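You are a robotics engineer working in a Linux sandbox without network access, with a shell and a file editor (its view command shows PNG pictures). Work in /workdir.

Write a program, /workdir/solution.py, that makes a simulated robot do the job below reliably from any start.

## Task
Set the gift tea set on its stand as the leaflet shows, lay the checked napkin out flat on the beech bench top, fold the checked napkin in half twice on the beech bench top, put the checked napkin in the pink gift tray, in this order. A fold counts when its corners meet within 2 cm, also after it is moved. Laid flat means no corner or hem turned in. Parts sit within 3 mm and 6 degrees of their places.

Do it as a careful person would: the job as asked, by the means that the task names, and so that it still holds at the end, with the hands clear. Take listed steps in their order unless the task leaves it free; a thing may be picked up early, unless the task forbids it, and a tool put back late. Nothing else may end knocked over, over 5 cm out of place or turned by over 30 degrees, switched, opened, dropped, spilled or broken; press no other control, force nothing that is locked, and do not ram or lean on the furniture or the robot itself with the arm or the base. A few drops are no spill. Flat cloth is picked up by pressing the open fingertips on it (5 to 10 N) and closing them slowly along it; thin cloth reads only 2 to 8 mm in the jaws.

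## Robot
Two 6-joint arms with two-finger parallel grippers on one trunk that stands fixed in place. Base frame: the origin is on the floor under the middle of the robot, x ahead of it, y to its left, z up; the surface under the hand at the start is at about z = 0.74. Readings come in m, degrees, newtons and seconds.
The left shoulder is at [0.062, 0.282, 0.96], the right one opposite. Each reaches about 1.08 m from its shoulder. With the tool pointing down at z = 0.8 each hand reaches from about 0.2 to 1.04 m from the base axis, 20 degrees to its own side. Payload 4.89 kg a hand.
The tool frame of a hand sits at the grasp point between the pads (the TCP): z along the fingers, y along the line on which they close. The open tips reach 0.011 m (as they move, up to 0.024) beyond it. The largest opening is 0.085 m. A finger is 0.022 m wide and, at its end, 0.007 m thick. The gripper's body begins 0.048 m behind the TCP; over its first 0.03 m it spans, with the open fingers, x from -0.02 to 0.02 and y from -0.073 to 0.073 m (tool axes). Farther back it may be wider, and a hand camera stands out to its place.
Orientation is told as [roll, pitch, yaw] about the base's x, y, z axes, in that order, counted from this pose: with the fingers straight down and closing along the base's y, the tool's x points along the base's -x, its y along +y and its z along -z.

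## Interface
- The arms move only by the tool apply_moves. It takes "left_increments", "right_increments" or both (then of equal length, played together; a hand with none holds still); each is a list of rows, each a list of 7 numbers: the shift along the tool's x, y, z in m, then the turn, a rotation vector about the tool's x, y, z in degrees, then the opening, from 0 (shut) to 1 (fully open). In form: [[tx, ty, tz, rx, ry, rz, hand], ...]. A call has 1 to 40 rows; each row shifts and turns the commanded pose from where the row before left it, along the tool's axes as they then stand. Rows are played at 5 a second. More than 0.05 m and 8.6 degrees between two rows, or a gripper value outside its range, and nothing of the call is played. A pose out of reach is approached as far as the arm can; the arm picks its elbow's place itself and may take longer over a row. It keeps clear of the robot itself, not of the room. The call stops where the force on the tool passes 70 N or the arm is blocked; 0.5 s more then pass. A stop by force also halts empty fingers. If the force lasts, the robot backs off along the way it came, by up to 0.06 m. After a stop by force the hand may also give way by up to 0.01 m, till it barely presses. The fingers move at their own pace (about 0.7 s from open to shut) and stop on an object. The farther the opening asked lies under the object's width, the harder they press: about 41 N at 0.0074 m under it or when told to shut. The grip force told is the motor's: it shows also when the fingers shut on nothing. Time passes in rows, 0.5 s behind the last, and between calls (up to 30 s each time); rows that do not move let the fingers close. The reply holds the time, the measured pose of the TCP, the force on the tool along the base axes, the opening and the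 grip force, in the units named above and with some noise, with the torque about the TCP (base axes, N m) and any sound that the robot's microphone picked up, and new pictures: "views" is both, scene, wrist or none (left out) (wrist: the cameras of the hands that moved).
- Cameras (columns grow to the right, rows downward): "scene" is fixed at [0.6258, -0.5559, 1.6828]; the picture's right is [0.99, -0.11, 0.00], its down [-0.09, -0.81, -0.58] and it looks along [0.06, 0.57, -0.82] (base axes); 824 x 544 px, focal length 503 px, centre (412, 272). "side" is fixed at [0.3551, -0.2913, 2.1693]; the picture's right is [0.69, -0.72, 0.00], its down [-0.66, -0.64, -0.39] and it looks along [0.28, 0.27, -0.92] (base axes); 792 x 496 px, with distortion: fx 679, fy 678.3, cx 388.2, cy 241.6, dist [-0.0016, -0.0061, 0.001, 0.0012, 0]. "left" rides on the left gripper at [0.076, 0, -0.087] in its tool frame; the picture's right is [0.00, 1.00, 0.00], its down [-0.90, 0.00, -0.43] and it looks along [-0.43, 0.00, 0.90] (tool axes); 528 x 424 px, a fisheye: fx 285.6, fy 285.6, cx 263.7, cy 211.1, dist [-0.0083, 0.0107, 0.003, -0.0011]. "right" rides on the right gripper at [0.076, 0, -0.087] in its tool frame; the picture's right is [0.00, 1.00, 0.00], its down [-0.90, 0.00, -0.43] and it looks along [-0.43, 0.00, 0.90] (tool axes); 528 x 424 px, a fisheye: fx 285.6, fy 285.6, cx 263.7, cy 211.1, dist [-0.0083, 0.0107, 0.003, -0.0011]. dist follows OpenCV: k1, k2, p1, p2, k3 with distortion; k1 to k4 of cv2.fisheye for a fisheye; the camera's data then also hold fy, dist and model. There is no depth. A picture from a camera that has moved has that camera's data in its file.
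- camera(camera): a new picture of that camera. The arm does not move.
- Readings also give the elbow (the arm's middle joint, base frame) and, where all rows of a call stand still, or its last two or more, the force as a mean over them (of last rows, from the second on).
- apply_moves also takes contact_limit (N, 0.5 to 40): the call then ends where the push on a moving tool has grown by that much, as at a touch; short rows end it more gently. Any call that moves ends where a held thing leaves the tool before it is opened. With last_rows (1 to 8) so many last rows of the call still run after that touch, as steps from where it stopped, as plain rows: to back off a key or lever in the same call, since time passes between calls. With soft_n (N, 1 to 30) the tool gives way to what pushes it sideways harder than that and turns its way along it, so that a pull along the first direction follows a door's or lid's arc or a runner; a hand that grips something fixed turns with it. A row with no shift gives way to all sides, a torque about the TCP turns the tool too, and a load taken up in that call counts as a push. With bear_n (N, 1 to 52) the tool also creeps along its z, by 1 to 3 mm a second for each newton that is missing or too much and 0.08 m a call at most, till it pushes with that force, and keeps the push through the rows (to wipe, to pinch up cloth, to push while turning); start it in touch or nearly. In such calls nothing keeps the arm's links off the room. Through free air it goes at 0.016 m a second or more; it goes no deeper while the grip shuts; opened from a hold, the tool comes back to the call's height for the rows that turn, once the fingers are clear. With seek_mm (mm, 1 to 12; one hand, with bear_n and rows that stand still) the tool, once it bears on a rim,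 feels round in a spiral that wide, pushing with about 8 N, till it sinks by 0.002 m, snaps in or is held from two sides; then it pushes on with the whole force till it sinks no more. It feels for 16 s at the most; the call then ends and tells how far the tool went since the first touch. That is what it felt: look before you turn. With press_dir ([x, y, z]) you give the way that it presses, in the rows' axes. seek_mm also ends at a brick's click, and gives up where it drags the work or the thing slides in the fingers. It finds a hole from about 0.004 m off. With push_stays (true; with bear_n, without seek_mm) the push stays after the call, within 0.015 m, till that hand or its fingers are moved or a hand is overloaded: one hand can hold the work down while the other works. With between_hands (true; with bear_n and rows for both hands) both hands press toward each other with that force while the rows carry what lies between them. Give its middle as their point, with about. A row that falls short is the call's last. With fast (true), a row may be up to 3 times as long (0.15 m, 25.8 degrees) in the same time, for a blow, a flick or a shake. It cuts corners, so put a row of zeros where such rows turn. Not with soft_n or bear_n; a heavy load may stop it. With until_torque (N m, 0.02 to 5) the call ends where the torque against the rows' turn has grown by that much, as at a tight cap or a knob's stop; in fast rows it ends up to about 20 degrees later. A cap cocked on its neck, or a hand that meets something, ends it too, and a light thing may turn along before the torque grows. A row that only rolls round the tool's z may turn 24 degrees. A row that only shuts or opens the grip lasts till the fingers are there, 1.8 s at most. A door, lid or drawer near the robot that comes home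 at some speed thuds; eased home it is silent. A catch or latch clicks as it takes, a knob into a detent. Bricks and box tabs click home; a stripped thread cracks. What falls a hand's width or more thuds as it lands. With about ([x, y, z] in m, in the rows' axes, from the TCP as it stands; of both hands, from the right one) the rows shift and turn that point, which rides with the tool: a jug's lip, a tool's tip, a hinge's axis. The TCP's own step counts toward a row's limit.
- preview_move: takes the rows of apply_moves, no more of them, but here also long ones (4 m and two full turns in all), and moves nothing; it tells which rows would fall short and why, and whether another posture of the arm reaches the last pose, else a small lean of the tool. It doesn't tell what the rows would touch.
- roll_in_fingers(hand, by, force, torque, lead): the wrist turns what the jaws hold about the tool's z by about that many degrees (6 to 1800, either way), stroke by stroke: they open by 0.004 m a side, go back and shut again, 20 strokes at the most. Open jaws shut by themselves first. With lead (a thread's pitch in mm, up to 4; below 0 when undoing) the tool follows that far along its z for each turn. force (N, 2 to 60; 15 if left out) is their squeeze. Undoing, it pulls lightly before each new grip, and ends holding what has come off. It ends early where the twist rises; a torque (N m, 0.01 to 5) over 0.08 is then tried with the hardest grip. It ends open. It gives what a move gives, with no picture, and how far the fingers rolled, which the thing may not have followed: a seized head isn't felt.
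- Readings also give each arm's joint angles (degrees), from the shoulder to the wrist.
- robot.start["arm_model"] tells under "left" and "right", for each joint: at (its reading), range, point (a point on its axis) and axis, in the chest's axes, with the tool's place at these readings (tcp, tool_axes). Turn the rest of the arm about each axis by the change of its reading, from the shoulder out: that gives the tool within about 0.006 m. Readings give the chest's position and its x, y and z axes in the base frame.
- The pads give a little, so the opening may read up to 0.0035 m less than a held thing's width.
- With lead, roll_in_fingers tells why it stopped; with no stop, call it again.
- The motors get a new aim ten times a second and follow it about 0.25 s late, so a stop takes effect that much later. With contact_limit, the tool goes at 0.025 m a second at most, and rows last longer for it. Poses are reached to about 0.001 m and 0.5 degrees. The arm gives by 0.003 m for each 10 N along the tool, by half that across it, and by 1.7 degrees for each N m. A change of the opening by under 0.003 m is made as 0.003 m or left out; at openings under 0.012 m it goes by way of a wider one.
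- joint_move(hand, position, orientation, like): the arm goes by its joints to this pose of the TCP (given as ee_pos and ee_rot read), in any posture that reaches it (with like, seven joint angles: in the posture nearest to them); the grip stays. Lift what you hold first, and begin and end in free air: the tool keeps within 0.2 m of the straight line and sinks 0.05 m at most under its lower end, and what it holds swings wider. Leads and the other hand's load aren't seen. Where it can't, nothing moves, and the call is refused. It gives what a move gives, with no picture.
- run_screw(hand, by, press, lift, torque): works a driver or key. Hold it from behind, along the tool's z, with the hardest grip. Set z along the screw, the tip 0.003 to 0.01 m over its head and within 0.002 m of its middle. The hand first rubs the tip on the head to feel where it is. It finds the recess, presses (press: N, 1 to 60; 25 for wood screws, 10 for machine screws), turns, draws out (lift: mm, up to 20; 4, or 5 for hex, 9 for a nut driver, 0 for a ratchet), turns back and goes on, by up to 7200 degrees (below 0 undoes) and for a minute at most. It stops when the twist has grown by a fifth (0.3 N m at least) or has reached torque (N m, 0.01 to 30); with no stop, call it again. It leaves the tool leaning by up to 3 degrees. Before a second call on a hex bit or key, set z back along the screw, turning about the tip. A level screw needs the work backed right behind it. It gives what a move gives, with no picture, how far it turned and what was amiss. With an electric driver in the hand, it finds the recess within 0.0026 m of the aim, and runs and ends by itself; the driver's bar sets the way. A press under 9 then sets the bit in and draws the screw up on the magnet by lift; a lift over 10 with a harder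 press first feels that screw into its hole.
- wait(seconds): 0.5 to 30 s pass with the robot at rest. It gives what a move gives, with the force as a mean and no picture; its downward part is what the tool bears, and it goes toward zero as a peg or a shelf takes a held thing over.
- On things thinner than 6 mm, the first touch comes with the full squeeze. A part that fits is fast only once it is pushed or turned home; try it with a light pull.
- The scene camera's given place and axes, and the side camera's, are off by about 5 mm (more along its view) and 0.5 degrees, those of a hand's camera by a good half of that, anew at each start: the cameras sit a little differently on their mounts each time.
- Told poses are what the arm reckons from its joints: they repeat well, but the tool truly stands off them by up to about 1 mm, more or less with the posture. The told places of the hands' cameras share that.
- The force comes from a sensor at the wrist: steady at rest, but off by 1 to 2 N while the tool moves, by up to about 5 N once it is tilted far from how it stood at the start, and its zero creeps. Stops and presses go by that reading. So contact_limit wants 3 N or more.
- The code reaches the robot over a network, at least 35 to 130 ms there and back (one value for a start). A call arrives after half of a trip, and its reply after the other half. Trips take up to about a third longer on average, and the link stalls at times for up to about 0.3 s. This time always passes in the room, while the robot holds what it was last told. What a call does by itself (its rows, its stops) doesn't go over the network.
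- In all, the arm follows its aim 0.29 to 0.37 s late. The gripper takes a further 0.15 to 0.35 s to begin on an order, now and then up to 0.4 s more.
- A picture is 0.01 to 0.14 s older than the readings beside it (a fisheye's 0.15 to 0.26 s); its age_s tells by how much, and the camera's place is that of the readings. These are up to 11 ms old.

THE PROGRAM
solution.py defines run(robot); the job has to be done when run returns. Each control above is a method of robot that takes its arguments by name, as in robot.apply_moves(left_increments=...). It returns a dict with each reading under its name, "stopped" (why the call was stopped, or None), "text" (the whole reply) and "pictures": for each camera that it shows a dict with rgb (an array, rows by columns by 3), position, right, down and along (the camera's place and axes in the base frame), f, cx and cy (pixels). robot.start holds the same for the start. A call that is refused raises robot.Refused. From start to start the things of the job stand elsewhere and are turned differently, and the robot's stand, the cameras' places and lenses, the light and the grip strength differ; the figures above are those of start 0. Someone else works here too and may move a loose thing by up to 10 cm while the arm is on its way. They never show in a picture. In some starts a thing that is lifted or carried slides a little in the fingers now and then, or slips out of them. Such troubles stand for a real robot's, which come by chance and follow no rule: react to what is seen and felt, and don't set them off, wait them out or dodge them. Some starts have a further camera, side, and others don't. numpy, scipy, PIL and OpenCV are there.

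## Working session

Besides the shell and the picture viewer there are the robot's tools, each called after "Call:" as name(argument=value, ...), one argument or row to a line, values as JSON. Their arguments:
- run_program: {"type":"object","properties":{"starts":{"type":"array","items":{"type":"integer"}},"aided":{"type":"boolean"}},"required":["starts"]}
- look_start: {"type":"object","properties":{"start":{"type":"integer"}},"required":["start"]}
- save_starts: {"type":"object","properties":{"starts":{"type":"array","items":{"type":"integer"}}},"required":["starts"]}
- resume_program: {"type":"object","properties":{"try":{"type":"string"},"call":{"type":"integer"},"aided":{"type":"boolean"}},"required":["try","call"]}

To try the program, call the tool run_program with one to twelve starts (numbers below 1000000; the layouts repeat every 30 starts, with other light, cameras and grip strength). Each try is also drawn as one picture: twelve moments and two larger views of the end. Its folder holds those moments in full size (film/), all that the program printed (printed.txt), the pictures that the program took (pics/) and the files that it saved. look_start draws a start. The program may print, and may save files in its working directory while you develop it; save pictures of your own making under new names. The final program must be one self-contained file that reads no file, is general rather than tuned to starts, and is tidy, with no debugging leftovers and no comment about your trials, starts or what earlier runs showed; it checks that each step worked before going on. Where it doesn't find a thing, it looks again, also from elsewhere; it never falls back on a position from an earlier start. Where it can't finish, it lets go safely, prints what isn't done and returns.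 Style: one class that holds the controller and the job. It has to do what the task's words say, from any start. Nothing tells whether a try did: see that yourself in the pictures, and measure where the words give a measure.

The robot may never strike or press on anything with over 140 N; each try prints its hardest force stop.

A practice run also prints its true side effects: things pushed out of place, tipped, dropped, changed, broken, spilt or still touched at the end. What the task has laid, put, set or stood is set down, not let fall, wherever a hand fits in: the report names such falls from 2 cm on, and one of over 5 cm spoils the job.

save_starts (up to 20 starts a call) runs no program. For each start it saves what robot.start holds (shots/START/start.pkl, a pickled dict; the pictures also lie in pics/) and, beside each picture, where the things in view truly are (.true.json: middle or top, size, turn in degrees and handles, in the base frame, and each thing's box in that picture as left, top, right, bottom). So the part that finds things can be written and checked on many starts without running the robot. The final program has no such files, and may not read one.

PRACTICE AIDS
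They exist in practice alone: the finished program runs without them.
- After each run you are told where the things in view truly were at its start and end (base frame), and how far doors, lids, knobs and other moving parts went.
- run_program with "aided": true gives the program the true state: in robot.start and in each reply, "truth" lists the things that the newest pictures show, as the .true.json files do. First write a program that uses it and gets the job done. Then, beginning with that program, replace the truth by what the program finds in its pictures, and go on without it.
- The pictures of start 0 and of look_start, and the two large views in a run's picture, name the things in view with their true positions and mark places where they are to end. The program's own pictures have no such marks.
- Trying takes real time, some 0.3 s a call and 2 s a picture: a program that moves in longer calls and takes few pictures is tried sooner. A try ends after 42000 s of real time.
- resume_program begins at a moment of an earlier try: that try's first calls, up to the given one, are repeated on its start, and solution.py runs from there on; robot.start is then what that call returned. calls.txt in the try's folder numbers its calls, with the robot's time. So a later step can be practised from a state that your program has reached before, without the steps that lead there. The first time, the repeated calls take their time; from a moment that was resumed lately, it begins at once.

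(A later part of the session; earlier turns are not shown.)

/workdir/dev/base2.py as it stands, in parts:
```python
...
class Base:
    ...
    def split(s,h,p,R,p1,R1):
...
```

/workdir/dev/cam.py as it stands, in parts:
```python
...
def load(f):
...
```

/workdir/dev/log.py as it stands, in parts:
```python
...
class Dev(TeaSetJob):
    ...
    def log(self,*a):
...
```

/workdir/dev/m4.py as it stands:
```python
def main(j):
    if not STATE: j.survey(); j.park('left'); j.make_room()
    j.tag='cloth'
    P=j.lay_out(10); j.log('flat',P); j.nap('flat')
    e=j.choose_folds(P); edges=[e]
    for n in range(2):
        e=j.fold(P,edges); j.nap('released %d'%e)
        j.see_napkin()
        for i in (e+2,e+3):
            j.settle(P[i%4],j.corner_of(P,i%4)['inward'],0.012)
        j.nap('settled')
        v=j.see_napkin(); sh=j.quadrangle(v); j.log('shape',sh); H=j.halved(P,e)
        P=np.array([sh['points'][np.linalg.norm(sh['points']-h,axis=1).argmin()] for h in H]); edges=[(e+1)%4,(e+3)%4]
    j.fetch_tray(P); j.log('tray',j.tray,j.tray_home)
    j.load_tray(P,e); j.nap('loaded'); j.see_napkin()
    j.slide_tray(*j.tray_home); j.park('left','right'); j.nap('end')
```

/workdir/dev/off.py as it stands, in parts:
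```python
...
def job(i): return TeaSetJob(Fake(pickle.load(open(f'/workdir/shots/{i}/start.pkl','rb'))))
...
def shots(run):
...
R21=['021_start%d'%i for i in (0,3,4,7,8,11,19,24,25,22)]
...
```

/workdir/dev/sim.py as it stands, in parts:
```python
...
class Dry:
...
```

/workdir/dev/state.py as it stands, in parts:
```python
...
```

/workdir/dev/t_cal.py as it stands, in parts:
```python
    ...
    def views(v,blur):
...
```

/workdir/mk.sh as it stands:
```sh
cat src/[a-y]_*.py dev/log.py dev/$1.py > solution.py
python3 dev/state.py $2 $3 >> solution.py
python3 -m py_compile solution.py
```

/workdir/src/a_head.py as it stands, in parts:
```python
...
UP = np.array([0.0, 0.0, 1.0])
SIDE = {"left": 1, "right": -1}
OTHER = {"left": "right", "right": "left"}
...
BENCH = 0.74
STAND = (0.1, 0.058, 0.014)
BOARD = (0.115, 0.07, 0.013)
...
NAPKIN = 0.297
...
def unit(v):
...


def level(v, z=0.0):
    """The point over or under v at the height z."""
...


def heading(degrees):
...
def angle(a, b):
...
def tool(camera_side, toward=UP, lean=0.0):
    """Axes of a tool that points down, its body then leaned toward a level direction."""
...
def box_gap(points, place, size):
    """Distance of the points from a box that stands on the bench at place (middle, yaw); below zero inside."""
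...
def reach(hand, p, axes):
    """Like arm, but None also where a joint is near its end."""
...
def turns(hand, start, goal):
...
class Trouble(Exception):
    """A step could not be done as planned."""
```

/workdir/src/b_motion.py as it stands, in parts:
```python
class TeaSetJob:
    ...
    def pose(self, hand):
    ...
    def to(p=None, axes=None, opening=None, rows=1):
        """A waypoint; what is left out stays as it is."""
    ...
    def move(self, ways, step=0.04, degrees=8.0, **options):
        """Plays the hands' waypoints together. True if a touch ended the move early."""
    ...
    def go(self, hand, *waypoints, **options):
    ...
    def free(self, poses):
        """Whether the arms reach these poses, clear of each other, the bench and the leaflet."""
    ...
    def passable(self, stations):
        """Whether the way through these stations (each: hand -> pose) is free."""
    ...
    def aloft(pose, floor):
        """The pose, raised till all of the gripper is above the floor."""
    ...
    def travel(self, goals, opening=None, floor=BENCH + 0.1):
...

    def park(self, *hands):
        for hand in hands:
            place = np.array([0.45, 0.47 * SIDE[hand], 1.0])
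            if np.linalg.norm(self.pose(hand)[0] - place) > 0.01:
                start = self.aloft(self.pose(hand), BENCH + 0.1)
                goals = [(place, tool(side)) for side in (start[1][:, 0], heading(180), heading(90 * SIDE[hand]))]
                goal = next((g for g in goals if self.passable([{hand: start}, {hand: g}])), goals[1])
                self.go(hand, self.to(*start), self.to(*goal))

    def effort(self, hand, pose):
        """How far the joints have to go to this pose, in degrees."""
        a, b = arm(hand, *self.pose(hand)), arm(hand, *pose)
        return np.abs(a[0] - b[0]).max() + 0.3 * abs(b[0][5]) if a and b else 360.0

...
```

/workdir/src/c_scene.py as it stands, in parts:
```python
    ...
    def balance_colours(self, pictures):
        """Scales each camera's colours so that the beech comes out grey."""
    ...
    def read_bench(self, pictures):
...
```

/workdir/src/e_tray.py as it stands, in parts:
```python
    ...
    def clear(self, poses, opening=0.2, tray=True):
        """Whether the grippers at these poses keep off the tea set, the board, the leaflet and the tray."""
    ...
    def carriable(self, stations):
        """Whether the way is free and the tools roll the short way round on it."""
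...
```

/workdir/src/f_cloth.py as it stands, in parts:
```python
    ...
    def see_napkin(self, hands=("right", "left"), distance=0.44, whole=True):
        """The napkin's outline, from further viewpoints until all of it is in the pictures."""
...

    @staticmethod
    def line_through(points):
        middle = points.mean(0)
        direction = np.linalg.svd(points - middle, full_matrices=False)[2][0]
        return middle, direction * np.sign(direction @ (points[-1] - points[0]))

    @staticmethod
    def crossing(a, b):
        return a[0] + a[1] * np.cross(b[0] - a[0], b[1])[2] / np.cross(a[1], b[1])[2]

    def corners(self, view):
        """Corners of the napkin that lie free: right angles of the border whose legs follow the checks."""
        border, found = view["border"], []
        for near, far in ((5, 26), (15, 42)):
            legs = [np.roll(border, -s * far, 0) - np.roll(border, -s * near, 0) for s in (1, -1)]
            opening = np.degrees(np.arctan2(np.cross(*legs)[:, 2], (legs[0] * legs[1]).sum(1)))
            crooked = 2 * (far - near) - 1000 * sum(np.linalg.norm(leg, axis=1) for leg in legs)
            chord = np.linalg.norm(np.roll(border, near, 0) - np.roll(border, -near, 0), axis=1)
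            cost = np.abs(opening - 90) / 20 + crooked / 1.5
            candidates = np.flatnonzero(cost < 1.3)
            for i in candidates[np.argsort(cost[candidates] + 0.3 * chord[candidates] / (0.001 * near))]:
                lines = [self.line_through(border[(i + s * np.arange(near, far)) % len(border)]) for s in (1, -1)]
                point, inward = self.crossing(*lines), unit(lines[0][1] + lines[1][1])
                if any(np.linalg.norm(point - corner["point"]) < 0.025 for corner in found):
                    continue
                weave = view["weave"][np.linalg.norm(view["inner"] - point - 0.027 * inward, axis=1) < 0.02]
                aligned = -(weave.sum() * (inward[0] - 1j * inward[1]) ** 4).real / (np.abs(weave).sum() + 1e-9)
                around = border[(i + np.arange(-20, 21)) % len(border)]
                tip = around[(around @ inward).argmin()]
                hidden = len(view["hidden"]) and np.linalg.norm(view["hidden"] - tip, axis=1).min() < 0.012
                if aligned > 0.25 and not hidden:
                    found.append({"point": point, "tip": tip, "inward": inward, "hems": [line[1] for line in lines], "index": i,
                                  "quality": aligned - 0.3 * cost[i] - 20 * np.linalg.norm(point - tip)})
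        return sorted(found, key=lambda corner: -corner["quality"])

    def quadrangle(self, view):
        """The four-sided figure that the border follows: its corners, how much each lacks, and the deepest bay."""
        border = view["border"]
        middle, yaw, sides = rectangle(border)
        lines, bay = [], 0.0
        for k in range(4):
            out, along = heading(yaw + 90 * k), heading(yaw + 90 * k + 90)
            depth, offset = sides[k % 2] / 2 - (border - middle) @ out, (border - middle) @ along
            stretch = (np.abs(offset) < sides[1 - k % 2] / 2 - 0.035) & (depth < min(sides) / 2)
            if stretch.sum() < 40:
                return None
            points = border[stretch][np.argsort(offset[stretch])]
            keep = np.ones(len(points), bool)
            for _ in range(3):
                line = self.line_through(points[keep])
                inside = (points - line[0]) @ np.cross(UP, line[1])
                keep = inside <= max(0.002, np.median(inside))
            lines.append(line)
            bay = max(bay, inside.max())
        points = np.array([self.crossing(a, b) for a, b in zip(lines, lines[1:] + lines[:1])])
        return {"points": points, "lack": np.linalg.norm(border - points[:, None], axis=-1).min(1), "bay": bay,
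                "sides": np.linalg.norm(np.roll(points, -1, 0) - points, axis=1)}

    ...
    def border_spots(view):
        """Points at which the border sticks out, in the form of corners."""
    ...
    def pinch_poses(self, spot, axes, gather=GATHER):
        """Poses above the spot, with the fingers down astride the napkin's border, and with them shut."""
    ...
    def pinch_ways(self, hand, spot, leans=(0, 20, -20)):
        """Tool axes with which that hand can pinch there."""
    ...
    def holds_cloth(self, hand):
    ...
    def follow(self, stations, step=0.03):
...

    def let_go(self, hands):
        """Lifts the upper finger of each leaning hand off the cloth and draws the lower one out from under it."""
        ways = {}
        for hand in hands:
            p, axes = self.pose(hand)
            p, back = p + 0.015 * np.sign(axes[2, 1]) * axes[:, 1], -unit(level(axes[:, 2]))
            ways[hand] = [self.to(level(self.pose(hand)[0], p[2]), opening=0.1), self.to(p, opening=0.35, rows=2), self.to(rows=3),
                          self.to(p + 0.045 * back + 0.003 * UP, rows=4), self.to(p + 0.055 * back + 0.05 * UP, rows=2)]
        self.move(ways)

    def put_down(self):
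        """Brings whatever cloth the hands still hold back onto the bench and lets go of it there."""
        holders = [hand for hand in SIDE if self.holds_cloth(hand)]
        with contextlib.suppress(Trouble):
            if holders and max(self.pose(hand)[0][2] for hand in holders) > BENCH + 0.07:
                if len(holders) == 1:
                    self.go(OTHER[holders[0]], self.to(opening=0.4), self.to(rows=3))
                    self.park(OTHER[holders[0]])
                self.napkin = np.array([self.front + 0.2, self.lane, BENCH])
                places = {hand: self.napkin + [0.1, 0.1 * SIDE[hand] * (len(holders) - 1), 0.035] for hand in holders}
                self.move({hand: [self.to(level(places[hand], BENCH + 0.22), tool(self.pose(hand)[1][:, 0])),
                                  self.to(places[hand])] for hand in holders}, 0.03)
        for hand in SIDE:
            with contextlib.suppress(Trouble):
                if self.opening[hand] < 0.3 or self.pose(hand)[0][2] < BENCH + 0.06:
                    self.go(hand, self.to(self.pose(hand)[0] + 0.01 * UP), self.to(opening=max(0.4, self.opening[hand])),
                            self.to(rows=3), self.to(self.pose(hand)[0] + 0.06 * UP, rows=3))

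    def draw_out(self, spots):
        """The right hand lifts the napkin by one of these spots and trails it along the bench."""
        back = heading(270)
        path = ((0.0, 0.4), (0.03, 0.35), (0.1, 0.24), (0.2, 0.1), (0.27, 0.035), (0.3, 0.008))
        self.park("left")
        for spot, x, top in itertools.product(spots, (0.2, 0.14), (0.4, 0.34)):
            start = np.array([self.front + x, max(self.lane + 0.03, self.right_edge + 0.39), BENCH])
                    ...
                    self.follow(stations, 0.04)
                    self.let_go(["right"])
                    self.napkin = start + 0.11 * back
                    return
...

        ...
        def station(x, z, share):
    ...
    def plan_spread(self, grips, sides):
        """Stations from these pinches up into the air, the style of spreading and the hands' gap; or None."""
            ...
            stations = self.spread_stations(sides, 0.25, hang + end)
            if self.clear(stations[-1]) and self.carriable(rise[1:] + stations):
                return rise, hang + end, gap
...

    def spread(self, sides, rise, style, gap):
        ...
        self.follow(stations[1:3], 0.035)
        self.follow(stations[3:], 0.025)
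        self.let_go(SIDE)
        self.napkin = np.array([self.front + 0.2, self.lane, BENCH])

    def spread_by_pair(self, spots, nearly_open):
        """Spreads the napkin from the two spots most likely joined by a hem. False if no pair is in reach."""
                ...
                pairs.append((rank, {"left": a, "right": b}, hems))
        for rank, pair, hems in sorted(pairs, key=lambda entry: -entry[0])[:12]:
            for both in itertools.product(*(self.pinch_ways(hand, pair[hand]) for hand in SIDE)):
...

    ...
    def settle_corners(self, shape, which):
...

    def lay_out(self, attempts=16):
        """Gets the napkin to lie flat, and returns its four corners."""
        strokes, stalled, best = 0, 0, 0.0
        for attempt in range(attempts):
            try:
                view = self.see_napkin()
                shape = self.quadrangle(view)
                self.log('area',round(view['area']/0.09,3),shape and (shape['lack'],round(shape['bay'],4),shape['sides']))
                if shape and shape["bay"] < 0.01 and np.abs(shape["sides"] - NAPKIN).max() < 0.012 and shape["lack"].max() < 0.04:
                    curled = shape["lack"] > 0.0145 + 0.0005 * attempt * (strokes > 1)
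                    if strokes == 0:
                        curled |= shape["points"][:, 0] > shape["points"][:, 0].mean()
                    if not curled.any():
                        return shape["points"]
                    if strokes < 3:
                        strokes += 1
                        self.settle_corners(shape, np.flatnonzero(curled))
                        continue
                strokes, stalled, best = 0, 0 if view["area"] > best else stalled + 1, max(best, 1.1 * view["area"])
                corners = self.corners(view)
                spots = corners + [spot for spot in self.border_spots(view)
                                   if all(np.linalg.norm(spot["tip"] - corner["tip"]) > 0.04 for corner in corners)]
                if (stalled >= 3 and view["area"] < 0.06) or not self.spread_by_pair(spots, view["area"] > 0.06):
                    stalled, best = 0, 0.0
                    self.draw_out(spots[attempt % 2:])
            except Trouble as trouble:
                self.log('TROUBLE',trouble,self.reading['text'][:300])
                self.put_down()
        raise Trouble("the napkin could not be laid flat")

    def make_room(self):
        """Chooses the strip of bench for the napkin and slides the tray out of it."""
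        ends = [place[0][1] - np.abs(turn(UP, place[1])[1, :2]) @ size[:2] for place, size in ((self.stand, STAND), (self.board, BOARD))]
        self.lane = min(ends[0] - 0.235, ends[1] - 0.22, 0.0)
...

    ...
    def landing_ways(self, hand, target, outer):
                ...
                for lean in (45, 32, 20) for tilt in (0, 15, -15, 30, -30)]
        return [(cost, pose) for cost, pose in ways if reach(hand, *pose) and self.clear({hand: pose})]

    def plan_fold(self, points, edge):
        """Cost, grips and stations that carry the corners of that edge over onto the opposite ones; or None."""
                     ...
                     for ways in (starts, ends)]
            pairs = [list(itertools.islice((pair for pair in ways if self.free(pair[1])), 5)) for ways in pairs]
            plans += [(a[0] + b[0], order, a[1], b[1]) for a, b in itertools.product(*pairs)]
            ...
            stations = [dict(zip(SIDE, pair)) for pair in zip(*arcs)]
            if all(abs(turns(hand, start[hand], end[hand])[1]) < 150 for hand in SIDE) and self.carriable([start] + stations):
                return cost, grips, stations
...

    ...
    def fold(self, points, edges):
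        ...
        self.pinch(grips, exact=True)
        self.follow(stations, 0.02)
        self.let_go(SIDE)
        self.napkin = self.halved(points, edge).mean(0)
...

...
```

```bash
cd /workdir && cat > dev/t_pair.py <<'E'
exec(open('dev/off.py').read())
from scipy.spatial import cKDTree
V=pickle.load(open('v/views.pkl','rb')); j=job(0)
X=[];Y=[];G=[]
for g,(run,v,nap) in enumerate(V):
    C=np.array(nap['own_corners']); B=v['border']; N=len(B)
    corners=j.corners(v); spots=corners+[s for s in j.border_spots(v) if all(np.linalg.norm(s['tip']-c['tip'])>0.04 for c in corners)]
    T=np.roll(B,-6,0)-np.roll(B,6,0); T=(T[:,0]+1j*T[:,1]); T/=np.abs(T)
    tree=cKDTree(v['inner']); W=np.array([v['weave'][i].sum()/(np.abs(v['weave'][i]).sum()+1e-9) for i in tree.query_ball_point(B,0.02)])
    al=(W*np.conj(T)**4).real
    curv=np.angle(np.roll(T,-1)/T)
    def which(s):
        d=np.linalg.norm((C-s['tip'])[:,:2],axis=1); return d.argmin() if d.min()<0.022 else None
    for a,b in itertools.permutations(spots,2):
        n=(b['index']-a['index'])%N; ch=np.linalg.norm(a['point']-b['point'])
        if not(0.15<ch<0.315) or n>400: continue
        idx=(a['index']+np.arange(20,n-20))%N
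        inb=[c['quality'] for c in corners if 25<(c['index']-a['index'])%N<n-25]
        stray=max(angle(a['hems'][0],b['point']-a['point']),angle(b['hems'][1],a['point']-b['point']))
        X.append([1,a['quality']+b['quality'],max(0,0.28-n/1000)*10,max(0,n/1000-0.30)*10,al[idx].mean(),len(inb),stray/50,-curv[idx][curv[idx]<0].sum(),ch*10])
        wa,wb=which(a),which(b); Y.append(wa is not None and wb is not None and (wa-wb)%2==1); G.append(g)
X=np.array(X);Y=np.array(Y);G=np.array(G); print(len(X),Y.sum(),len(set(G[Y])),'of',len(V))
names='1 q short long align between stray concave chord'.split()
def score(w,show=False):
    s=X@w; ok=[Y[G==g][s[G==g].argmax()] for g in sorted(set(G[Y]))]
    if show: print([ (g,V[g][0][4:],V[g][2]['lies_open']) for g,o in zip(sorted(set(G[Y])),ok) if not o])
    return sum(ok)
for use in (range(9),(0,1,2,3,4,5),(0,1,2,3,5),(0,1,2,3,4),(0,1,2,3,5,6),(0,1,2,3,4,5,7)):
    use=list(use); f=lambda w:np.logaddexp(0,-(2*Y-1)*(X[:,use]@w)).sum()+0.05*w@w
    r=minimize(f,np.zeros(len(use))); w=np.zeros(9); w[use]=r.x
    print(round(r.fun,1),{names[u]:round(w[u],1) for u in use},score(w,True))
print('old',score(np.array([0,1,0,0,0,0,-1.25,0,0.4])))
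E
python3 dev/t_pair.py
```

```text
4407 118 67 of 72
[(np.int64(1), 'start3', 0.28), (np.int64(3), 'start7', 0.27), (np.int64(13), 'start0', 0.48), (np.int64(14), 'start0', 0.84), (np.int64(15), 'start0', 0.89), (np.int64(16), 'start0', 0.87), (np.int64(21), 'start0', 0.86), (np.int64(23), 'start0', 0.88), (np.int64(25), 'start0', 0.86), (np.int64(28), 'start0', 0.86), (np.int64(32), 'start0', 0.87), (np.int64(33), 'start0', 0.86), (np.int64(37), 'start19', 0.55), (np.int64(41), 'start19', 0.4), (np.int64(45), 'start25', 0.34), (np.int64(56), 'start19', 0.3), (np.int64(57), 'start19', 0.35), (np.int64(60), 'start19', 0.5), (np.int64(61), 'start24', 0.29), (np.int64(62), 'start24', 0.34), (np.int64(63), 'start24', 0.61), (np.int64(67), 'start25', 0.48), (np.int64(70), 'start7', 0.27)]
320.4 {'1': np.float64(-0.3), 'q': np.float64(2.3), 'short': np.float64(-2.1), 'long': np.float64(-1.6), 'align': np.float64(0.4), 'between': np.float64(-1.1), 'stray': np.float64(0.4), 'concave': np.float64(-0.8), 'chord': np.float64(0.5)} 44
[(np.int64(1), 'start3', 0.28), (np.int64(3), 'start7', 0.27), (np.int64(5), 'start11', 0.31), (np.int64(7), 'start24', 0.29), (np.int64(15), 'start0', 0.89), (np.int64(16), 'start0', 0.87), (np.int64(32), 'start0', 0.87), (np.int64(37), 'start19', 0.55), (np.int64(41), 'start19', 0.4), (np.int64(44), 'start25', 0.33), (np.int64(45), 'start25', 0.34), (np.int64(56), 'start19', 0.3), (np.int64(57), 'start19', 0.35), (np.int64(60), 'start19', 0.5), (np.int64(61), 'start24', 0.29), (np.int64(62), 'start24', 0.34), (np.int64(63), 'start24', 0.61), (np.int64(65), 'start25', 0.32), (np.int64(67), 'start25', 0.48), (np.int64(70), 'start7', 0.27)]
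335.0 {'1': np.float64(-0.7), 'q': np.float64(2.1), 'short': np.float64(-2.3), 'long': np.float64(-1.8), 'align': np.float64(1.7), 'between': np.float64(-1.3)} 47
[(np.int64(1), 'start3', 0.28), (np.int64(3), 'start7', 0.27), (np.int64(4), 'start8', 0.24), (np.int64(7), 'start24', 0.29), (np.int64(15), 'start0', 0.89), (np.int64(16), 'start0', 0.87), (np.int64(21), 'start0', 0.86), (np.int64(23), 'start0', 0.88), (np.int64(25), 'start0', 0.86), (np.int64(28), 'start0', 0.86), (np.int64(32), 'start0', 0.87), (np.int64(33), 'start0', 0.86), (np.int64(34), 'start0', 0.88), (np.int64(37), 'start19', 0.55), (np.int64(41), 'start19', 0.4), (np.int64(44), 'start25', 0.33), (np.int64(45), 'start25', 0.34), (np.int64(50), 'start3', 0.28), (np.int64(56), 'start19', 0.3), (np.int64(57), 'start19', 0.35), (np.int64(60), 'start19', 0.5), (np.int64(62), 'start24', 0.34), (np.int64(63), 'start24', 0.61), (np.int64(65), 'start25', 0.32), (np.int64(67), 'start25', 0.48), (np.int64(70), 'start7', 0.27)]
338.1 {'1': np.float64(-0.2), 'q': np.float64(2.2), 'short': np.float64(-2.1), 'long': np.float64(-1.8), 'between': np.float64(-1.2)} 41
[(np.int64(1), 'start3', 0.28), (np.int64(2), 'start4', 0.32), (np.int64(3), 'start7', 0.27), (np.int64(15), 'start0', 0.89), (np.int64(16), 'start0', 0.87), (np.int64(32), 'start0', 0.87), (np.int64(37), 'start19', 0.55), (np.int64(41), 'start19', 0.4), (np.int64(44), 'start25', 0.33), (np.int64(45), 'start25', 0.34), (np.int64(56), 'start19', 0.3), (np.int64(57), 'start19', 0.35), (np.int64(60), 'start19', 0.5), (np.int64(62), 'start24', 0.34), (np.int64(63), 'start24', 0.61), (np.int64(65), 'start25', 0.32), (np.int64(67), 'start25', 0.48), (np.int64(70), 'start7', 0.27)]
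345.8 {'1': np.float64(-0.9), 'q': np.float64(2.4), 'short': np.float64(-1.8), 'long': np.float64(-2.4), 'align': np.float64(1.5)} 49
[(np.int64(1), 'start3', 0.28), (np.int64(3), 'start7', 0.27), (np.int64(4), 'start8', 0.24), (np.int64(7), 'start24', 0.29), (np.int64(15), 'start0', 0.89), (np.int64(16), 'start0', 0.87), (np.int64(21), 'start0', 0.86), (np.int64(23), 'start0', 0.88), (np.int64(25), 'start0', 0.86), (np.int64(28), 'start0', 0.86), (np.int64(32), 'start0', 0.87), (np.int64(33), 'start0', 0.86), (np.int64(34), 'start0', 0.88), (np.int64(37), 'start19', 0.55), (np.int64(41), 'start19', 0.4), (np.int64(44), 'start25', 0.33), (np.int64(45), 'start25', 0.34), (np.int64(50), 'start3', 0.28), (np.int64(56), 'start19', 0.3), (np.int64(57), 'start19', 0.35), (np.int64(60), 'start19', 0.5), (np.int64(62), 'start24', 0.34), (np.int64(63), 'start24', 0.61), (np.int64(65), 'start25', 0.32), (np.int64(67), 'start25', 0.48), (np.int64(70), 'start7', 0.27)]
338.1 {'1': np.float64(-0.2), 'q': np.float64(2.2), 'short': np.float64(-2.1), 'long': np.float64(-1.8), 'between': np.float64(-1.2), 'stray': np.float64(-0.0)} 41
[(np.int64(1), 'start3', 0.28), (np.int64(3), 'start7', 0.27), (np.int64(13), 'start0', 0.48), (np.int64(14), 'start0', 0.84), (np.int64(15), 'start0', 0.89), (np.int64(16), 'start0', 0.87), (np.int64(21), 'start0', 0.86), (np.int64(23), 'start0', 0.88), (np.int64(25), 'start0', 0.86), (np.int64(28), 'start0', 0.86), (np.int64(32), 'start0', 0.87), (np.int64(33), 'start0', 0.86), (np.int64(37), 'start19', 0.55), (np.int64(41), 'start19', 0.4), (np.int64(45), 'start25', 0.34), (np.int64(56), 'start19', 0.3), (np.int64(57), 'start19', 0.35), (np.int64(60), 'start19', 0.5), (np.int64(62), 'start24', 0.34), (np.int64(63), 'start24', 0.61), (np.int64(67), 'start25',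 0.48), (np.int64(70), 'start7', 0.27)]
321.7 {'1': np.float64(1.3), 'q': np.float64(2.3), 'short': np.float64(-2.7), 'long': np.float64(-1.1), 'align': np.float64(0.2), 'between': np.float64(-1.1), 'concave': np.float64(-0.8)} 45
old 24
```

```bash
cd /workdir && python3 - <<'E'
p='src/f_cloth.py'; s=open(p).read()
def sub(a,b,new):
    global s
    i=s.index(a); k=s.index(b,i); s=s[:i]+new+s[k:]
s=s.replace('''                weave = view["weave"][np.linalg.norm(view["inner"] - point - 0.027 * inward, axis=1) < 0.02]
                aligned = -(weave.sum() * (inward[0] - 1j * inward[1]) ** 4).real / (np.abs(weave).sum() + 1e-9)
''','''                aligned = -self.along_checks(view, point + 0.027 * inward, inward)
''')
s=s.replace('''    def corners(self, view):''','''    @staticmethod
    def along_checks(view, point, direction):
        """1 if the checks round the point run along the direction, -1 if they run slantwise to it."""
        weave = view["weave"][np.linalg.norm(view["inner"] - point, axis=1) < 0.02]
        return (weave.sum() * (direction[0] - 1j * direction[1]) ** 4).real / (np.abs(weave).sum() + 1e-9)

    def corners(self, view):''')
sub("        lines, bay = [], 0.0\n","    @staticmethod\n    def border_spots",'''        lines, stretches = [], []
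        for k in range(4):
            out, along = heading(yaw + 90 * k), heading(yaw + 90 * k + 90)
            depth, offset = sides[k % 2] / 2 - (border - middle) @ out, (border - middle) @ along
            stretch = (np.abs(offset) < sides[1 - k % 2] / 2 - 0.035) & (depth < min(sides) / 2)
            if stretch.sum() < 40:
                return None
            points = border[stretch][np.argsort(offset[stretch])]
            keep = np.ones(len(points), bool)
            for _ in range(3):
                line = self.line_through(points[keep])
                inside = (points - line[0]) @ np.cross(UP, line[1])
                keep = inside <= max(0.002, np.median(inside))
            lines.append(line)
            stretches.append(np.column_stack([points, inside]))
        points = np.array([self.crossing(a, b) for a, b in zip(lines, lines[1:] + lines[:1])])
        lack, stretches = np.linalg.norm(border - points[:, None], axis=-1).min(1), np.vstack(stretches)
        apart = (np.linalg.norm(stretches[:, None, :3] - points, axis=-1) > 0.015 + 1.6 * lack).all(1)
        return {"points": points, "lack": lack, "bay": stretches[apart, 3].max(initial=0.0),
                "sides": np.linalg.norm(np.roll(points, -1, 0) - points, axis=1)}

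''')
sub("    def let_go(self, hands):","    def put_down",'''    @staticmethod
    def release(station):
        """Stations by which leaning hands lift the upper finger off the cloth and draw the lower one out from under it."""
        return [{hand: (p + 0.015 * np.sign(axes[2, 1]) * axes[:, 1] - back * unit(level(axes[:, 2])) + up * UP, axes)
                 for hand, (p, axes) in station.items()} for back, up in ((0, 0), (0.045, 0.003), (0.045, 0.045))]

    def let_go(self, station, retreat):
        """Opens the hands that stand at the station, and withdraws them to the retreat."""
        opened, out, raised = self.release(station)
        self.move({hand: [self.to(level(station[hand][0], opened[hand][0][2]), opening=0.1), self.to(*opened[hand], 0.35, 2),
                          self.to(rows=3), self.to(*out[hand], rows=4), self.to(*raised[hand], rows=2), self.to(*retreat[hand])]
                   for hand in station})

''')
s=s.replace('''self.let_go(["right"])''','''self.let_go(stations[-1], stations[-3])''')
s=s.replace('''            if self.clear(stations[-1]) and self.carriable(rise[1:] + stations):''','''            if self.clear(stations[-1]) and self.carriable(rise[1:] + stations + self.release(stations[-1]) + stations[4:5]):''')
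s=s.replace('''        self.follow(stations[3:], 0.025)
        self.let_go(SIDE)''','''        self.follow(stations[3:], 0.025)
        self.let_go(stations[-1], stations[4])''')
sub("    def spread_by_pair(self","        for rank, pair, hems in sorted",'''    def spread_by_pair(self, view, spots, crosswise):
        """Spreads the napkin from the two spots most likely joined by a hem. False if no pair is in reach.

        A hem that lies across the bench is preferred if crosswise, else one that runs away from the robot."""
        border, pairs = view["border"], []
        hemlike = [self.along_checks(view, point, unit(ahead - behind))
                   for point, ahead, behind in zip(border[::10], np.roll(border, -6, 0)[::10], np.roll(border, 6, 0)[::10])]
        for a, b in itertools.permutations(spots, 2):
            length, chord = (b["index"] - a["index"]) % len(border), a["point"] - b["point"]
            if 0.15 < np.linalg.norm(chord) < 0.315 and length < 400:
                passed = sum(25 < (spot["index"] - a["index"]) % len(border) < length - 25 for spot in spots if spot["quality"] > -0.4)
                rank = a["quality"] + b["quality"] - 0.009 * max(0, abs(length - 290) - 10) - 0.3 * passed
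                rank += 0.7 * np.take(hemlike, a["index"] // 10 + np.arange(2, length // 10 - 1), mode="wrap").mean()
                for ends in (((a, 0), (b, 1)), ((b, 1), (a, 0))):
                    across = unit(ends[0][0]["point"] - ends[1][0]["point"])[1]
                    bonus = 0.15 * (ends[0][0] is a) + (0.2 if crosswise else -0.8) * abs(across) + 0.1 * across
                    if across > -0.4:
                        pairs.append((rank + bonus, {hand: spot for hand, (spot, _) in zip(SIDE, ends)},
                                      {hand: spot["hems"][leg] for hand, (spot, leg) in zip(SIDE, ends)}))
''')
sub("    def lay_out(self, attempts=16):","    def make_room",'''    def lay_out(self, attempts=16):
        """Gets the napkin to lie flat, and returns its four corners."""
        strokes, stalled, best = 0, 0, 0.0
        for attempt in range(attempts):
            try:
                view = self.see_napkin()
                shape, slack = self.quadrangle(view), 0.0005 * attempt
                self.log('area',round(view['area']/0.09,3),shape and (shape['lack'],round(shape['bay'],4),shape['sides']))
                if (shape and shape["bay"] < 0.008 + slack and np.abs(shape["sides"] - NAPKIN).max() < 0.011 + slack
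                        and shape["lack"].max() < 0.042):
                    curled = shape["lack"] > 0.014 + slack * (strokes > 1)
                    if strokes == 0:
                        curled |= shape["points"][:, 0] > shape["points"][:, 0].mean()
                    if not curled.any():
                        return shape["points"]
                    if strokes < 3:
                        strokes += 1
                        self.settle_corners(shape, np.flatnonzero(curled))
                        continue
                strokes, stalled, best = 0, 0 if view["area"] > best else stalled + 1, max(best, 1.1 * view["area"])
                corners = self.corners(view)
                spots = corners + [spot for spot in self.border_spots(view)
                                   if all(np.linalg.norm(spot["tip"] - corner["tip"]) > 0.04 for corner in corners)]
                crumpled = view["area"] < 0.06
                if (stalled >= 3 and crumpled) or not self.spread_by_pair(view, spots, crumpled or stalled % 2 == 0):
                    stalled, best = 0, 0.0
                    self.draw_out(spots[attempt % 2:])
            except Trouble as trouble:
                self.log('TROUBLE',trouble,self.reading['stopped'],self.reading['text'][-200:])
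                self.put_down()
        raise Trouble("the napkin could not be laid flat")

''')
s=s.replace('''        return [(cost, pose) for cost, pose in ways if reach(hand, *pose) and self.clear({hand: pose})]''','''        return [(cost, pose) for cost, pose in ways
                if all(reach(hand, *station[hand]) and self.clear(station) for station in [{hand: pose}, *self.release({hand: pose})])]''')
s=s.replace('''            pairs = [list(itertools.islice((pair for pair in ways if self.free(pair[1])), 5)) for ways in pairs]''','''            pairs = [(pair for pair in pairs[0] if self.free(pair[1])),
                     (pair for pair in pairs[1] if all(map(self.free, [pair[1], *self.release(pair[1])])))]
            pairs = [list(itertools.islice(ways, 5)) for ways in pairs]''')
s=s.replace('''            if all(abs(turns(hand, start[hand], end[hand])[1]) < 150 for hand in SIDE) and self.carriable([start] + stations):''','''            if (all(abs(turns(hand, start[hand], end[hand])[1]) < 150 for hand in SIDE)
                    and self.carriable([start, *stations, *self.release(stations[-1]), stations[3]])):''')
s=s.replace('''        self.follow(stations, 0.02)
        self.let_go(SIDE)''','''        self.follow(stations, 0.02)
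        self.let_go(stations[-1], stations[3])''')
open(p,'w').write(s)

p='src/b_motion.py'; s=open(p).read()
sub("    def park(self, *hands):","    def effort",'''    def ways_aside(self, hand):
        """Ways that take a hand to its resting place beside the work, the free ones first."""
        place, now = np.array([0.45, 0.47 * SIDE[hand], 1.0]), self.pose(hand)
        start = self.aloft(now, BENCH + 0.07)
        upright = tool(start[1][:, 0])
        goals = [(place, tool(side)) for side in (upright[:, 0], heading(180), heading(90 * SIDE[hand]))]
        detours = [[], [(start[0] + 0.03 * UP, upright)], [(np.array([0.6, start[0][1] + 0.1 * SIDE[hand], 0.93]), upright)]]
        ways = [[start, *detour, goal] for detour in detours for goal in goals]
        return next((way for way in ways if self.passable([{hand: pose} for pose in [now, *way]])), None), ways[4]

    def park(self, *hands):
        for hand in hands:
            way, blind = self.ways_aside(hand)
            if np.linalg.norm(self.pose(hand)[0] - blind[-1][0]) > 0.01:
                other = None if way else self.ways_aside(OTHER[hand])[0]
                if other and not self.holds_cloth(OTHER[hand]):
                    self.go(OTHER[hand], *(self.to(*pose) for pose in other))
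                    way = self.ways_aside(hand)[0]
                self.go(hand, *(self.to(*pose) for pose in way or blind))

''')
s=s.replace('''"""Ways that take a hand to its resting place beside the work, the free ones first."""''','''"""A free way that takes the hand to its resting place beside the work, or None; and the plainest way there."""''')
open(p,'w').write(s)
E
cat > dev/t_fold4.py <<'E'
exec(open('dev/off.py').read())
from multiprocessing import Pool
j,P=shots(R21[0]); j.balance_colours(P[:4]); j.read_bench(P[:4]); j.leaflet=None
far=(np.array([3,3,BENCH]),0.); j.stand=j.board=j.tray=far
def f(a):
    x,l,name=a
    def rect(x0,x1,y0,y1): return np.array([[x+u,l+v,BENCH] for u,v in ((x0,y1),(x0,y0),(x1,y0),(x1,y1))])
    W=.297;H=.148;Q=rect(0,W,-H,H)
    r,e={'N':(Q,0),'R':(Q,1),'L':(Q,3),'F':(Q,2),'N>R':(rect(H,W,-H,H),1),'N>L':(rect(H,W,-H,H),3),'F>R':(rect(0,H,-H,H),1),'F>L':(rect(0,H,-H,H),3),'R>N':(rect(0,W,0,H),0),'R>F':(rect(0,W,0,H),2),'L>N':(rect(0,W,-H,0),0),'L>F':(rect(0,W,-H,0),2)}[name]
    p=j.plan_fold(r,e); return '%4s'%(round(p[0]) if p else '-')
X=(0.33,0.38,0.43,0.49); L=(0.0,-0.06,-0.12,-0.18)
with Pool(2) as pool:
  for names in (('N','N>L','N>R','F','F>L','F>R'),('R','R>N','R>F','L','L>N','L>F')):
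    print('x    ',' | '.join('%-16s'%n for n in names)); print('     ',' | '.join([''.join('%4d'%round(100*l) for l in L)]*6))
    for x in X: print('%.2f '%x,' | '.join(''.join(pool.map(f,[(x,l,n) for l in L])) for n in names))
E
time python3 dev/t_fold4.py
```

```text
x     N                | N>L              | N>R              | F                | F>L              | F>R             
         0  -6 -12 -18 |    0  -6 -12 -18 |    0  -6 -12 -18 |    0  -6 -12 -18 |    0  -6 -12 -18 |    0  -6 -12 -18
0.33     0   0   0  15 |   45   -   -   - |   45  45  45   - |  130 110  80  80 |   75  75 151   - |   75  60  45  45
0.38     0   0   0   0 |   45   -   -  90 |   45  45  60  71 |  100  82  56  56 |  142  75 166   - |  142  45  45  45
0.43     0   0   0   0 |    -   -   -  75 |   60  60 125  95 |   52  30  30  30 |   45 140   -   - |   45  45  45  45
0.49     0   0   0  15 |    -   -  75  75 |    -   -   -   - |    0   0  15  15 |   45   -  75   - |   45  45  45   -
x     R                | R>N              | R>F              | L                | L>N              | L>F             
         0  -6 -12 -18 |    0  -6 -12 -18 |    0  -6 -12 -18 |    0  -6 -12 -18 |    0  -6 -12 -18 |    0  -6 -12 -18
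0.33    56  30   0   0 |   30  30  30  30 |   95  86  80 110 |   56  80 115   - |   30  30  30  30 |   95 110 110 110
0.38    56  26  15  26 |   30  30  30  30 |   80  56  71  86 |   56  56  80   - |   30  30  30  30 |   80  86  86  86
0.43    41  15  50  41 |   30  30  30  30 |   56  30  45  60 |   41  65  82 115 |   30  30  30  45 |   56  60  60  60
0.49    30   -  80  65 |   45  30  30  45 |   30  30  30  30 |   30  56  65  91 |   45  45  45  60 |   30  30  45  45
real	1m40.456s
user	3m4.370s
sys	0m0.313s
```

```bash
cd /workdir && sed -i 's/P=j.lay_out(10)/P=j.lay_out(9)/' dev/m4.py && sh mk.sh m4 && cat > dev/t_dry.py <<'E'
exec(open('dev/sim.py').read())
V=pickle.load(open('v/views.pkl','rb'))
import time
for run,v,nap in [V[i] for i in (0,1,2,3,4,5,6,7,8,9,14,56,61,67)]:
    j,P=shots(run); S=P[:4]; j.balance_colours(S); j.read_bench(S)
    j.robot=Dry(P[0]['reading']); j.reading=j.robot.start
    j.slide_tray=lambda m,y: setattr(j,'tray',(m,y)); j.make_room(); j.park('left','right')
    C=np.array(nap['own_corners']); out=[]
    def pinch(g,**k):
        out.append([(h,int(np.linalg.norm((C-s['tip'])[:,:2],axis=1).argmin()),int(1000*np.linalg.norm((C-s['tip'])[:,:2],axis=1).min())) for h,(s,a) in g.items()])
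        j.travel({h:j.pinch_poses(*x)[0] for h,x in g.items()},0.5,BENCH+0.08); j.move({h:[j.to(*j.pinch_poses(*x)[2])] for h,x in g.items()})
    j.pinch=pinch; j.log=lambda *a: out.append(round(a[1],2)) if a[0]=='pair' else None
    corners=j.corners(v); spots=corners+[s for s in j.border_spots(v) if all(np.linalg.norm(s['tip']-c['tip'])>0.04 for c in corners)]
    t=time.time(); ok=j.spread_by_pair(v,spots,True); j.park('left','right'); print(run,ok,out,round(time.time()-t,1))
E
python3 dev/t_dry.py
```

```text
021_start0 True [np.float64(-0.46), [('left', 2, 4), ('right', 0, 61)]] 0.4
021_start3 True [np.float64(0.65), [('left', 2, 2), ('right', 0, 3)]] 0.4
021_start4 True [np.float64(-0.15), [('left', 3, 90), ('right', 0, 0)]] 0.5
021_start7 True [np.float64(0.99), [('left', 3, 1), ('right', 1, 1)]] 0.4
021_start8 True [np.float64(-0.85), [('left', 2, 14), ('right', 0, 0)]] 0.6
021_start11 True [np.float64(0.34), [('left', 3, 1), ('right', 1, 3)]] 0.3
021_start19 True [np.float64(-0.46), [('left', 2, 5), ('right', 0, 2)]] 0.6
021_start24 True [np.float64(0.31), [('left', 2, 3), ('right', 0, 70)]] 0.5
021_start25 True [np.float64(-0.17), [('left', 2, 3), ('right', 0, 74)]] 0.5
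021_start22 True [np.float64(0.19), [('left', 3, 2), ('right', 2, 3)]] 0.4
026_start0 True [np.float64(0.86), [('left', 3, 1), ('right', 2, 22)]] 0.4
027_start19 True [np.float64(0.0), [('left', 0, 4), ('right', 2, 76)]] 0.3
027_start24 False [] 0.5
027_start25 True [np.float64(0.55), [('left', 2, 48), ('right', 3, 5)]] 0.3
```

```bash
cd /workdir && cat > dev/t_why.py <<'E'
exec(open('dev/sim.py').read())
from collections import Counter
V=pickle.load(open('v/views.pkl','rb'))
for run,v,nap in V[:10]:
    j,P=shots(run); S=P[:4]; j.balance_colours(S); j.read_bench(S)
    j.robot=Dry(P[0]['reading']); j.reading=j.robot.start
    j.slide_tray=lambda m,y: setattr(j,'tray',(m,y)); j.make_room(); j.park('left','right')
    C=np.array(nap['own_corners'])
    corners=j.corners(v); spots=corners+[s for s in j.border_spots(v) if all(np.linalg.norm(s['tip']-c['tip'])>0.04 for c in corners)]
    near=lambda k:min(spots,key=lambda s:np.linalg.norm(s['tip']-C[k]))
    a,b=near(2),near(3)   # anticlockwise: 2 -> 3
    res=[]
    for ends in (((a,0),(b,1)),((b,1),(a,0))):
        pair={h:s for h,(s,_) in zip(SIDE,ends)}; hems={h:s['hems'][l] for h,(s,l) in zip(SIDE,ends)}
        W=[j.pinch_ways(h,pair[h]) for h in SIDE]; c=Counter()
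        for both in itertools.product(*W):
            grips={h:(pair[h],x) for h,x in zip(SIDE,both)}; sides={h:-np.sign(grips[h][1][:,0]@hems[h]) for h in SIDE}
            poses={h:j.pinch_poses(*g)[2] for h,g in grips.items()}
            c['notfree' if not j.free(poses) else 'ok' if j.plan_spread(grips,sides) else 'noplan']+=1
        res.append((round(unit(pair['left']['tip']-pair['right']['tip'])[1],2),[len(w) for w in W],dict(c)))
    print(run[4:],(b['index']-a['index'])%len(v['border']),round(a['quality'],2),round(b['quality'],2),'board gap',[int(1000*box_gap(s['tip'],j.board,BOARD)) for s in (a,b)],'stand',int(1000*box_gap(b['tip'],j.stand,STAND)),res)
E
python3 dev/t_why.py | sed 's/np.float64//g'
```

```text
start0 275 0.2 -0.05 board gap [121, 100] stand 11 [((-0.35), [6, 0], {}), ((0.35), [0, 4], {})]
start3 220 0.24 0.09 board gap [114, 20] stand 100 [((-0.46), [6, 0], {}), ((0.46), [0, 4], {})]
start4 283 -0.18 0.15 board gap [193, 65] stand 58 [((-0.58), [5, 2], {'notfree': 8, 'noplan': 2}), ((0.58), [2, 3], {'notfree': 6})]
start7 224 -0.71 0.32 board gap [131, 119] stand 141 [((-0.21), [6, 6], {'notfree': 32, 'noplan': 4}), ((0.21), [6, 4], {'notfree': 24})]
start8 186 -0.18 0.05 board gap [159, 103] stand 41 [((-0.41), [6, 2], {'notfree': 12}), ((0.41), [2, 6], {'notfree': 12})]
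start11 286 0.06 0.12 board gap [190, 51] stand 77 [((-0.54), [4, 2], {'notfree': 6, 'noplan': 2}), ((0.54), [6, 2], {'noplan': 8, 'notfree': 4})]
start19 238 0.28 0.26 board gap [123, 68] stand 36 [((-0.38), [6, 2], {'notfree': 12}), ((0.38), [2, 6], {'notfree': 12})]
start24 239 0.15 0.19 board gap [135, 58] stand 53 [((-0.59), [6, 0], {}), ((0.59), [0, 4], {})]
start25 278 0.08 -0.02 board gap [157, 39] stand 13 [((-0.57), [6, 0], {}), ((0.57), [0, 2], {})]
start22 284 -0.11 0.01 board gap [247, 131] stand 204 [((-0.63), [6, 6], {'notfree': 32, 'noplan': 4}), ((0.63), [6, 3], {'notfree': 16, 'ok': 1, 'noplan': 1})]
```

```bash
cd /workdir && awk '/def trail/,/def spread_stations/' runs/022_start0/solution.py | head -70; awk '/def take_second/,/def lay_out/' runs/022_start0/solution.py | head -90; for s in 0 3 7 11 24 25; do echo $s $(grep -E " area " runs/022_start$s/log.txt | awk '{printf "%s:%.2f ",$1,$4}' | cut -c1-200); done
```

```text
    def trail(self, twist):
        """The right hand lifts the napkin by what it holds and draws it out along the bench."""
        side, back = heading(180 + twist), heading(270)
        path = ((0.0, 0.425), (0.03, 0.35), (0.1, 0.24), (0.22, 0.1), (0.3, 0.035), (0.33, 0.015))
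        p, axes = self.pose("right")
        for x, top in itertools.product((0.2, 0.14), (0.425, 0.39, 0.35)):
            start = np.array([self.front + x, max(self.lane + 0.05, self.right_edge + 0.39), BENCH])
            stations = [{"right": (p + 0.05 * UP + 0.02 * unit(level(start - p)), axes)},
                        {"right": self.touching(level(start + 0.06 * back, BENCH + 0.25), tool(side))}]
            stations += [{"right": self.touching(start + d * back + min(z, top) * UP, tool(side, back, 35))} for d, z in path]
            if self.passable(stations):
                self.follow(stations[:3], 0.045)
                self.follow(stations[3:], 0.035)
                self.napkin = start + 0.09 * back
                return
        raise Trouble("no way to draw the napkin out")

    def spread_stations(self, sides, gap, style):
    def take_second(self, corners):
        """With the napkin drawn out by the right hand: the left takes one of these corners and both spread it."""
        held = self.pose("right")
        for corner in corners:
            hem = self.hem_toward(corner, level(held[0], BENCH))
            for axes in self.pinch_ways("left", corner["tip"], corner["inward"]):
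                poses = self.pinch_poses(corner["tip"], corner["inward"], axes)
                sides = {"left": -np.sign(axes[:, 0] @ hem), "right": np.sign(held[1][0, 0] * corner["inward"][0])}
                if self.route({"left": poses[0]}, BENCH + 0.08) and self.plan_spread({"left": poses[2], "right": held}, sides):
                    self.log('second',corner['tip'],corner['inward'],corner['quality'])
                    self.pinch({"left": (corner["tip"], corner["inward"], axes)})
                    self.spread(sides)
                    return True
        return False

    @staticmethod
    def border_spots(view, rank):
        """Points of the border that stick out, as corners, the best by rank first."""
        border = view["border"]
        ahead, behind = np.roll(border, -18, 0) - border, np.roll(border, 18, 0) - border
        spots = []
        for i in np.argsort(-rank(border) - 40 * np.cross(ahead, behind)[:, 2]):
            if len(spots) < 8 and all(np.linalg.norm(border[i] - spot["tip"]) > 0.04 for spot in spots):
                spots.append({"point": border[i], "tip": border[i], "inward": unit(np.cross(UP, ahead[i] - behind[i])),
                              "hems": [unit(ahead[i]), unit(behind[i])], "quality": 0.0})
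        return spots

    def open_out(self, view, corners, attempt):
        """Draws the napkin out by one corner until a neighbouring corner shows, then spreads it by both."""
        spots = corners[attempt % 2:] + corners[:attempt % 2]
        spots += self.border_spots(view, lambda points: np.linalg.norm(points - view["middle"], axis=1))
        self.park("left")
        for k, spot in enumerate(spots):
            ways = [axes for axes in self.pinch_ways("right", spot["tip"], spot["inward"])
                    if self.route({"right": self.pinch_poses(spot["tip"], spot["inward"], axes)[0]}, BENCH + 0.08)]
            if ways and spot["tip"][0] > self.front + 0.012:
                break
        else:
            raise Trouble("the napkin is out of reach")
        self.log('first',k,len(corners),spot['tip'],spot['quality'])
        self.pinch({"right": (spot["tip"], spot["inward"], min(ways[:2], key=lambda axes: axes[:, 1] @ spot["inward"]))})
        for twist in (0, 55, -55) if k < len(corners) else (0,):
            self.park("left")
            self.trail(twist)
            if k >= len(corners):
                break
            view = self.see_napkin(["left"], 0.36, whole=False)
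            held = level(self.pose("right")[0] + TIP * self.pose("right")[1][:, 2], BENCH)
            if self.take_second([corner for corner in self.corners(view) if 0.19 < np.linalg.norm(corner["tip"] - held) < 0.3
                                 and angle(self.hem_toward(corner, held), held - corner["point"]) < 35]):
                return
        else:
            if self.take_second(self.border_spots(view, lambda points: 0.5 * np.abs(points[:, 0] - held[0])
                                                  - np.abs(np.linalg.norm(points - held, axis=1) - 0.25))[:3]):
                return
        self.let_go({"right": heading(270)})
        self.napkin = self.napkin + 0.04 * heading(270)

    def smooth(self, corner, inward, layers=1):
        """One hand holds the napkin down while the other strokes a turned corner outward."""
        for wiper, lean, skew, side, distance, bearing in itertools.product(
                SIDE, (35, 25), (0, 25, -25), (1, -1), (0.24, 0.3), (0, 90, 180, 270)):
            holder, out = OTHER[wiper], -inward
            axes = tool(side * np.cross(UP, turn(UP, skew) @ out), turn(UP, skew) @ out, lean)
            hold = self.touching(level(corner + distance * inward, BENCH + 0.005), tool(heading(bearing)), 0.25)
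            stroke = [self.touching(level(corner + d * inward, BENCH + z), axes)
                      for low in (0.0055, 0.0035) for d, z in ((0.07, 0.04), (0.07, low), (-0.012, low), (-0.012, 0.04))]
            above = {wiper: stroke[0], holder: (hold[0] + 0.04 * UP, hold[1])}
            if all(self.free({wiper: pose, holder: hold}) and self.clear({wiper: pose, holder: hold}) for pose in stroke[1:4]) and self.route(above):
                break
        else:
            return False
        self.travel(above, 0.25)
        self.move({holder: [self.to(*hold, rows=3)], wiper: [self.to(opening=0.0, rows=3)]})
        self.go(holder, self.to(rows=5), bear_n=8, push_stays=True)
        self.follow([{wiper: pose} for pose in stroke[1:]], 0.012)
        self.move({holder: [self.to(*above[holder], rows=3)], wiper: [self.to(opening=0.3)]})
        return True

    def lay_out(self):
0 38.3:0.00 93.4:0.00 135.1:0.00 172.1:0.00 192.8:0.00 211.3:0.00 251.1:0.00 272.4:0.00 291.5:0.00 310.6:0.00 350.6:0.00 360.8:0.00 383.0:0.00 401.3:0.00 420.3:0.00 465.4:0.00
3 39.5:0.00 73.5:0.00 116.6:0.00 171.4:0.00 210.2:0.00 249.7:0.00 270.5:0.00 289.8:0.00 308.4:0.00 343.9:0.00 381.1:0.00 401.8:0.00 440.3:0.00 481.1:0.00 519.5:0.00 556.6:0.00
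7 38.8:0.00 143.2:0.00 150.3:0.00 191.2:0.00 212.4:0.00
11 40.3:0.00 64.4:0.00 87.1:0.00 123.6:0.00 211.2:0.00 238.3:0.00 265.1:0.00 284.3:0.00 330.6:0.00 357.5:0.00
24 41.5:0.00 111.7:0.00 203.5:0.00 301.7:0.00 310.2:0.00 352.7:0.00 391.2:0.00 418.5:0.00 445.2:0.00 511.1:0.00 543.7:0.00 580.0:0.00 608.4:0.00 658.6:0.00 679.7:0.00 719.1:0.00
25 40.2:0.00 76.1:0.00 182.2:0.00 221.8:0.00 264.9:0.00 303.6:0.00
```

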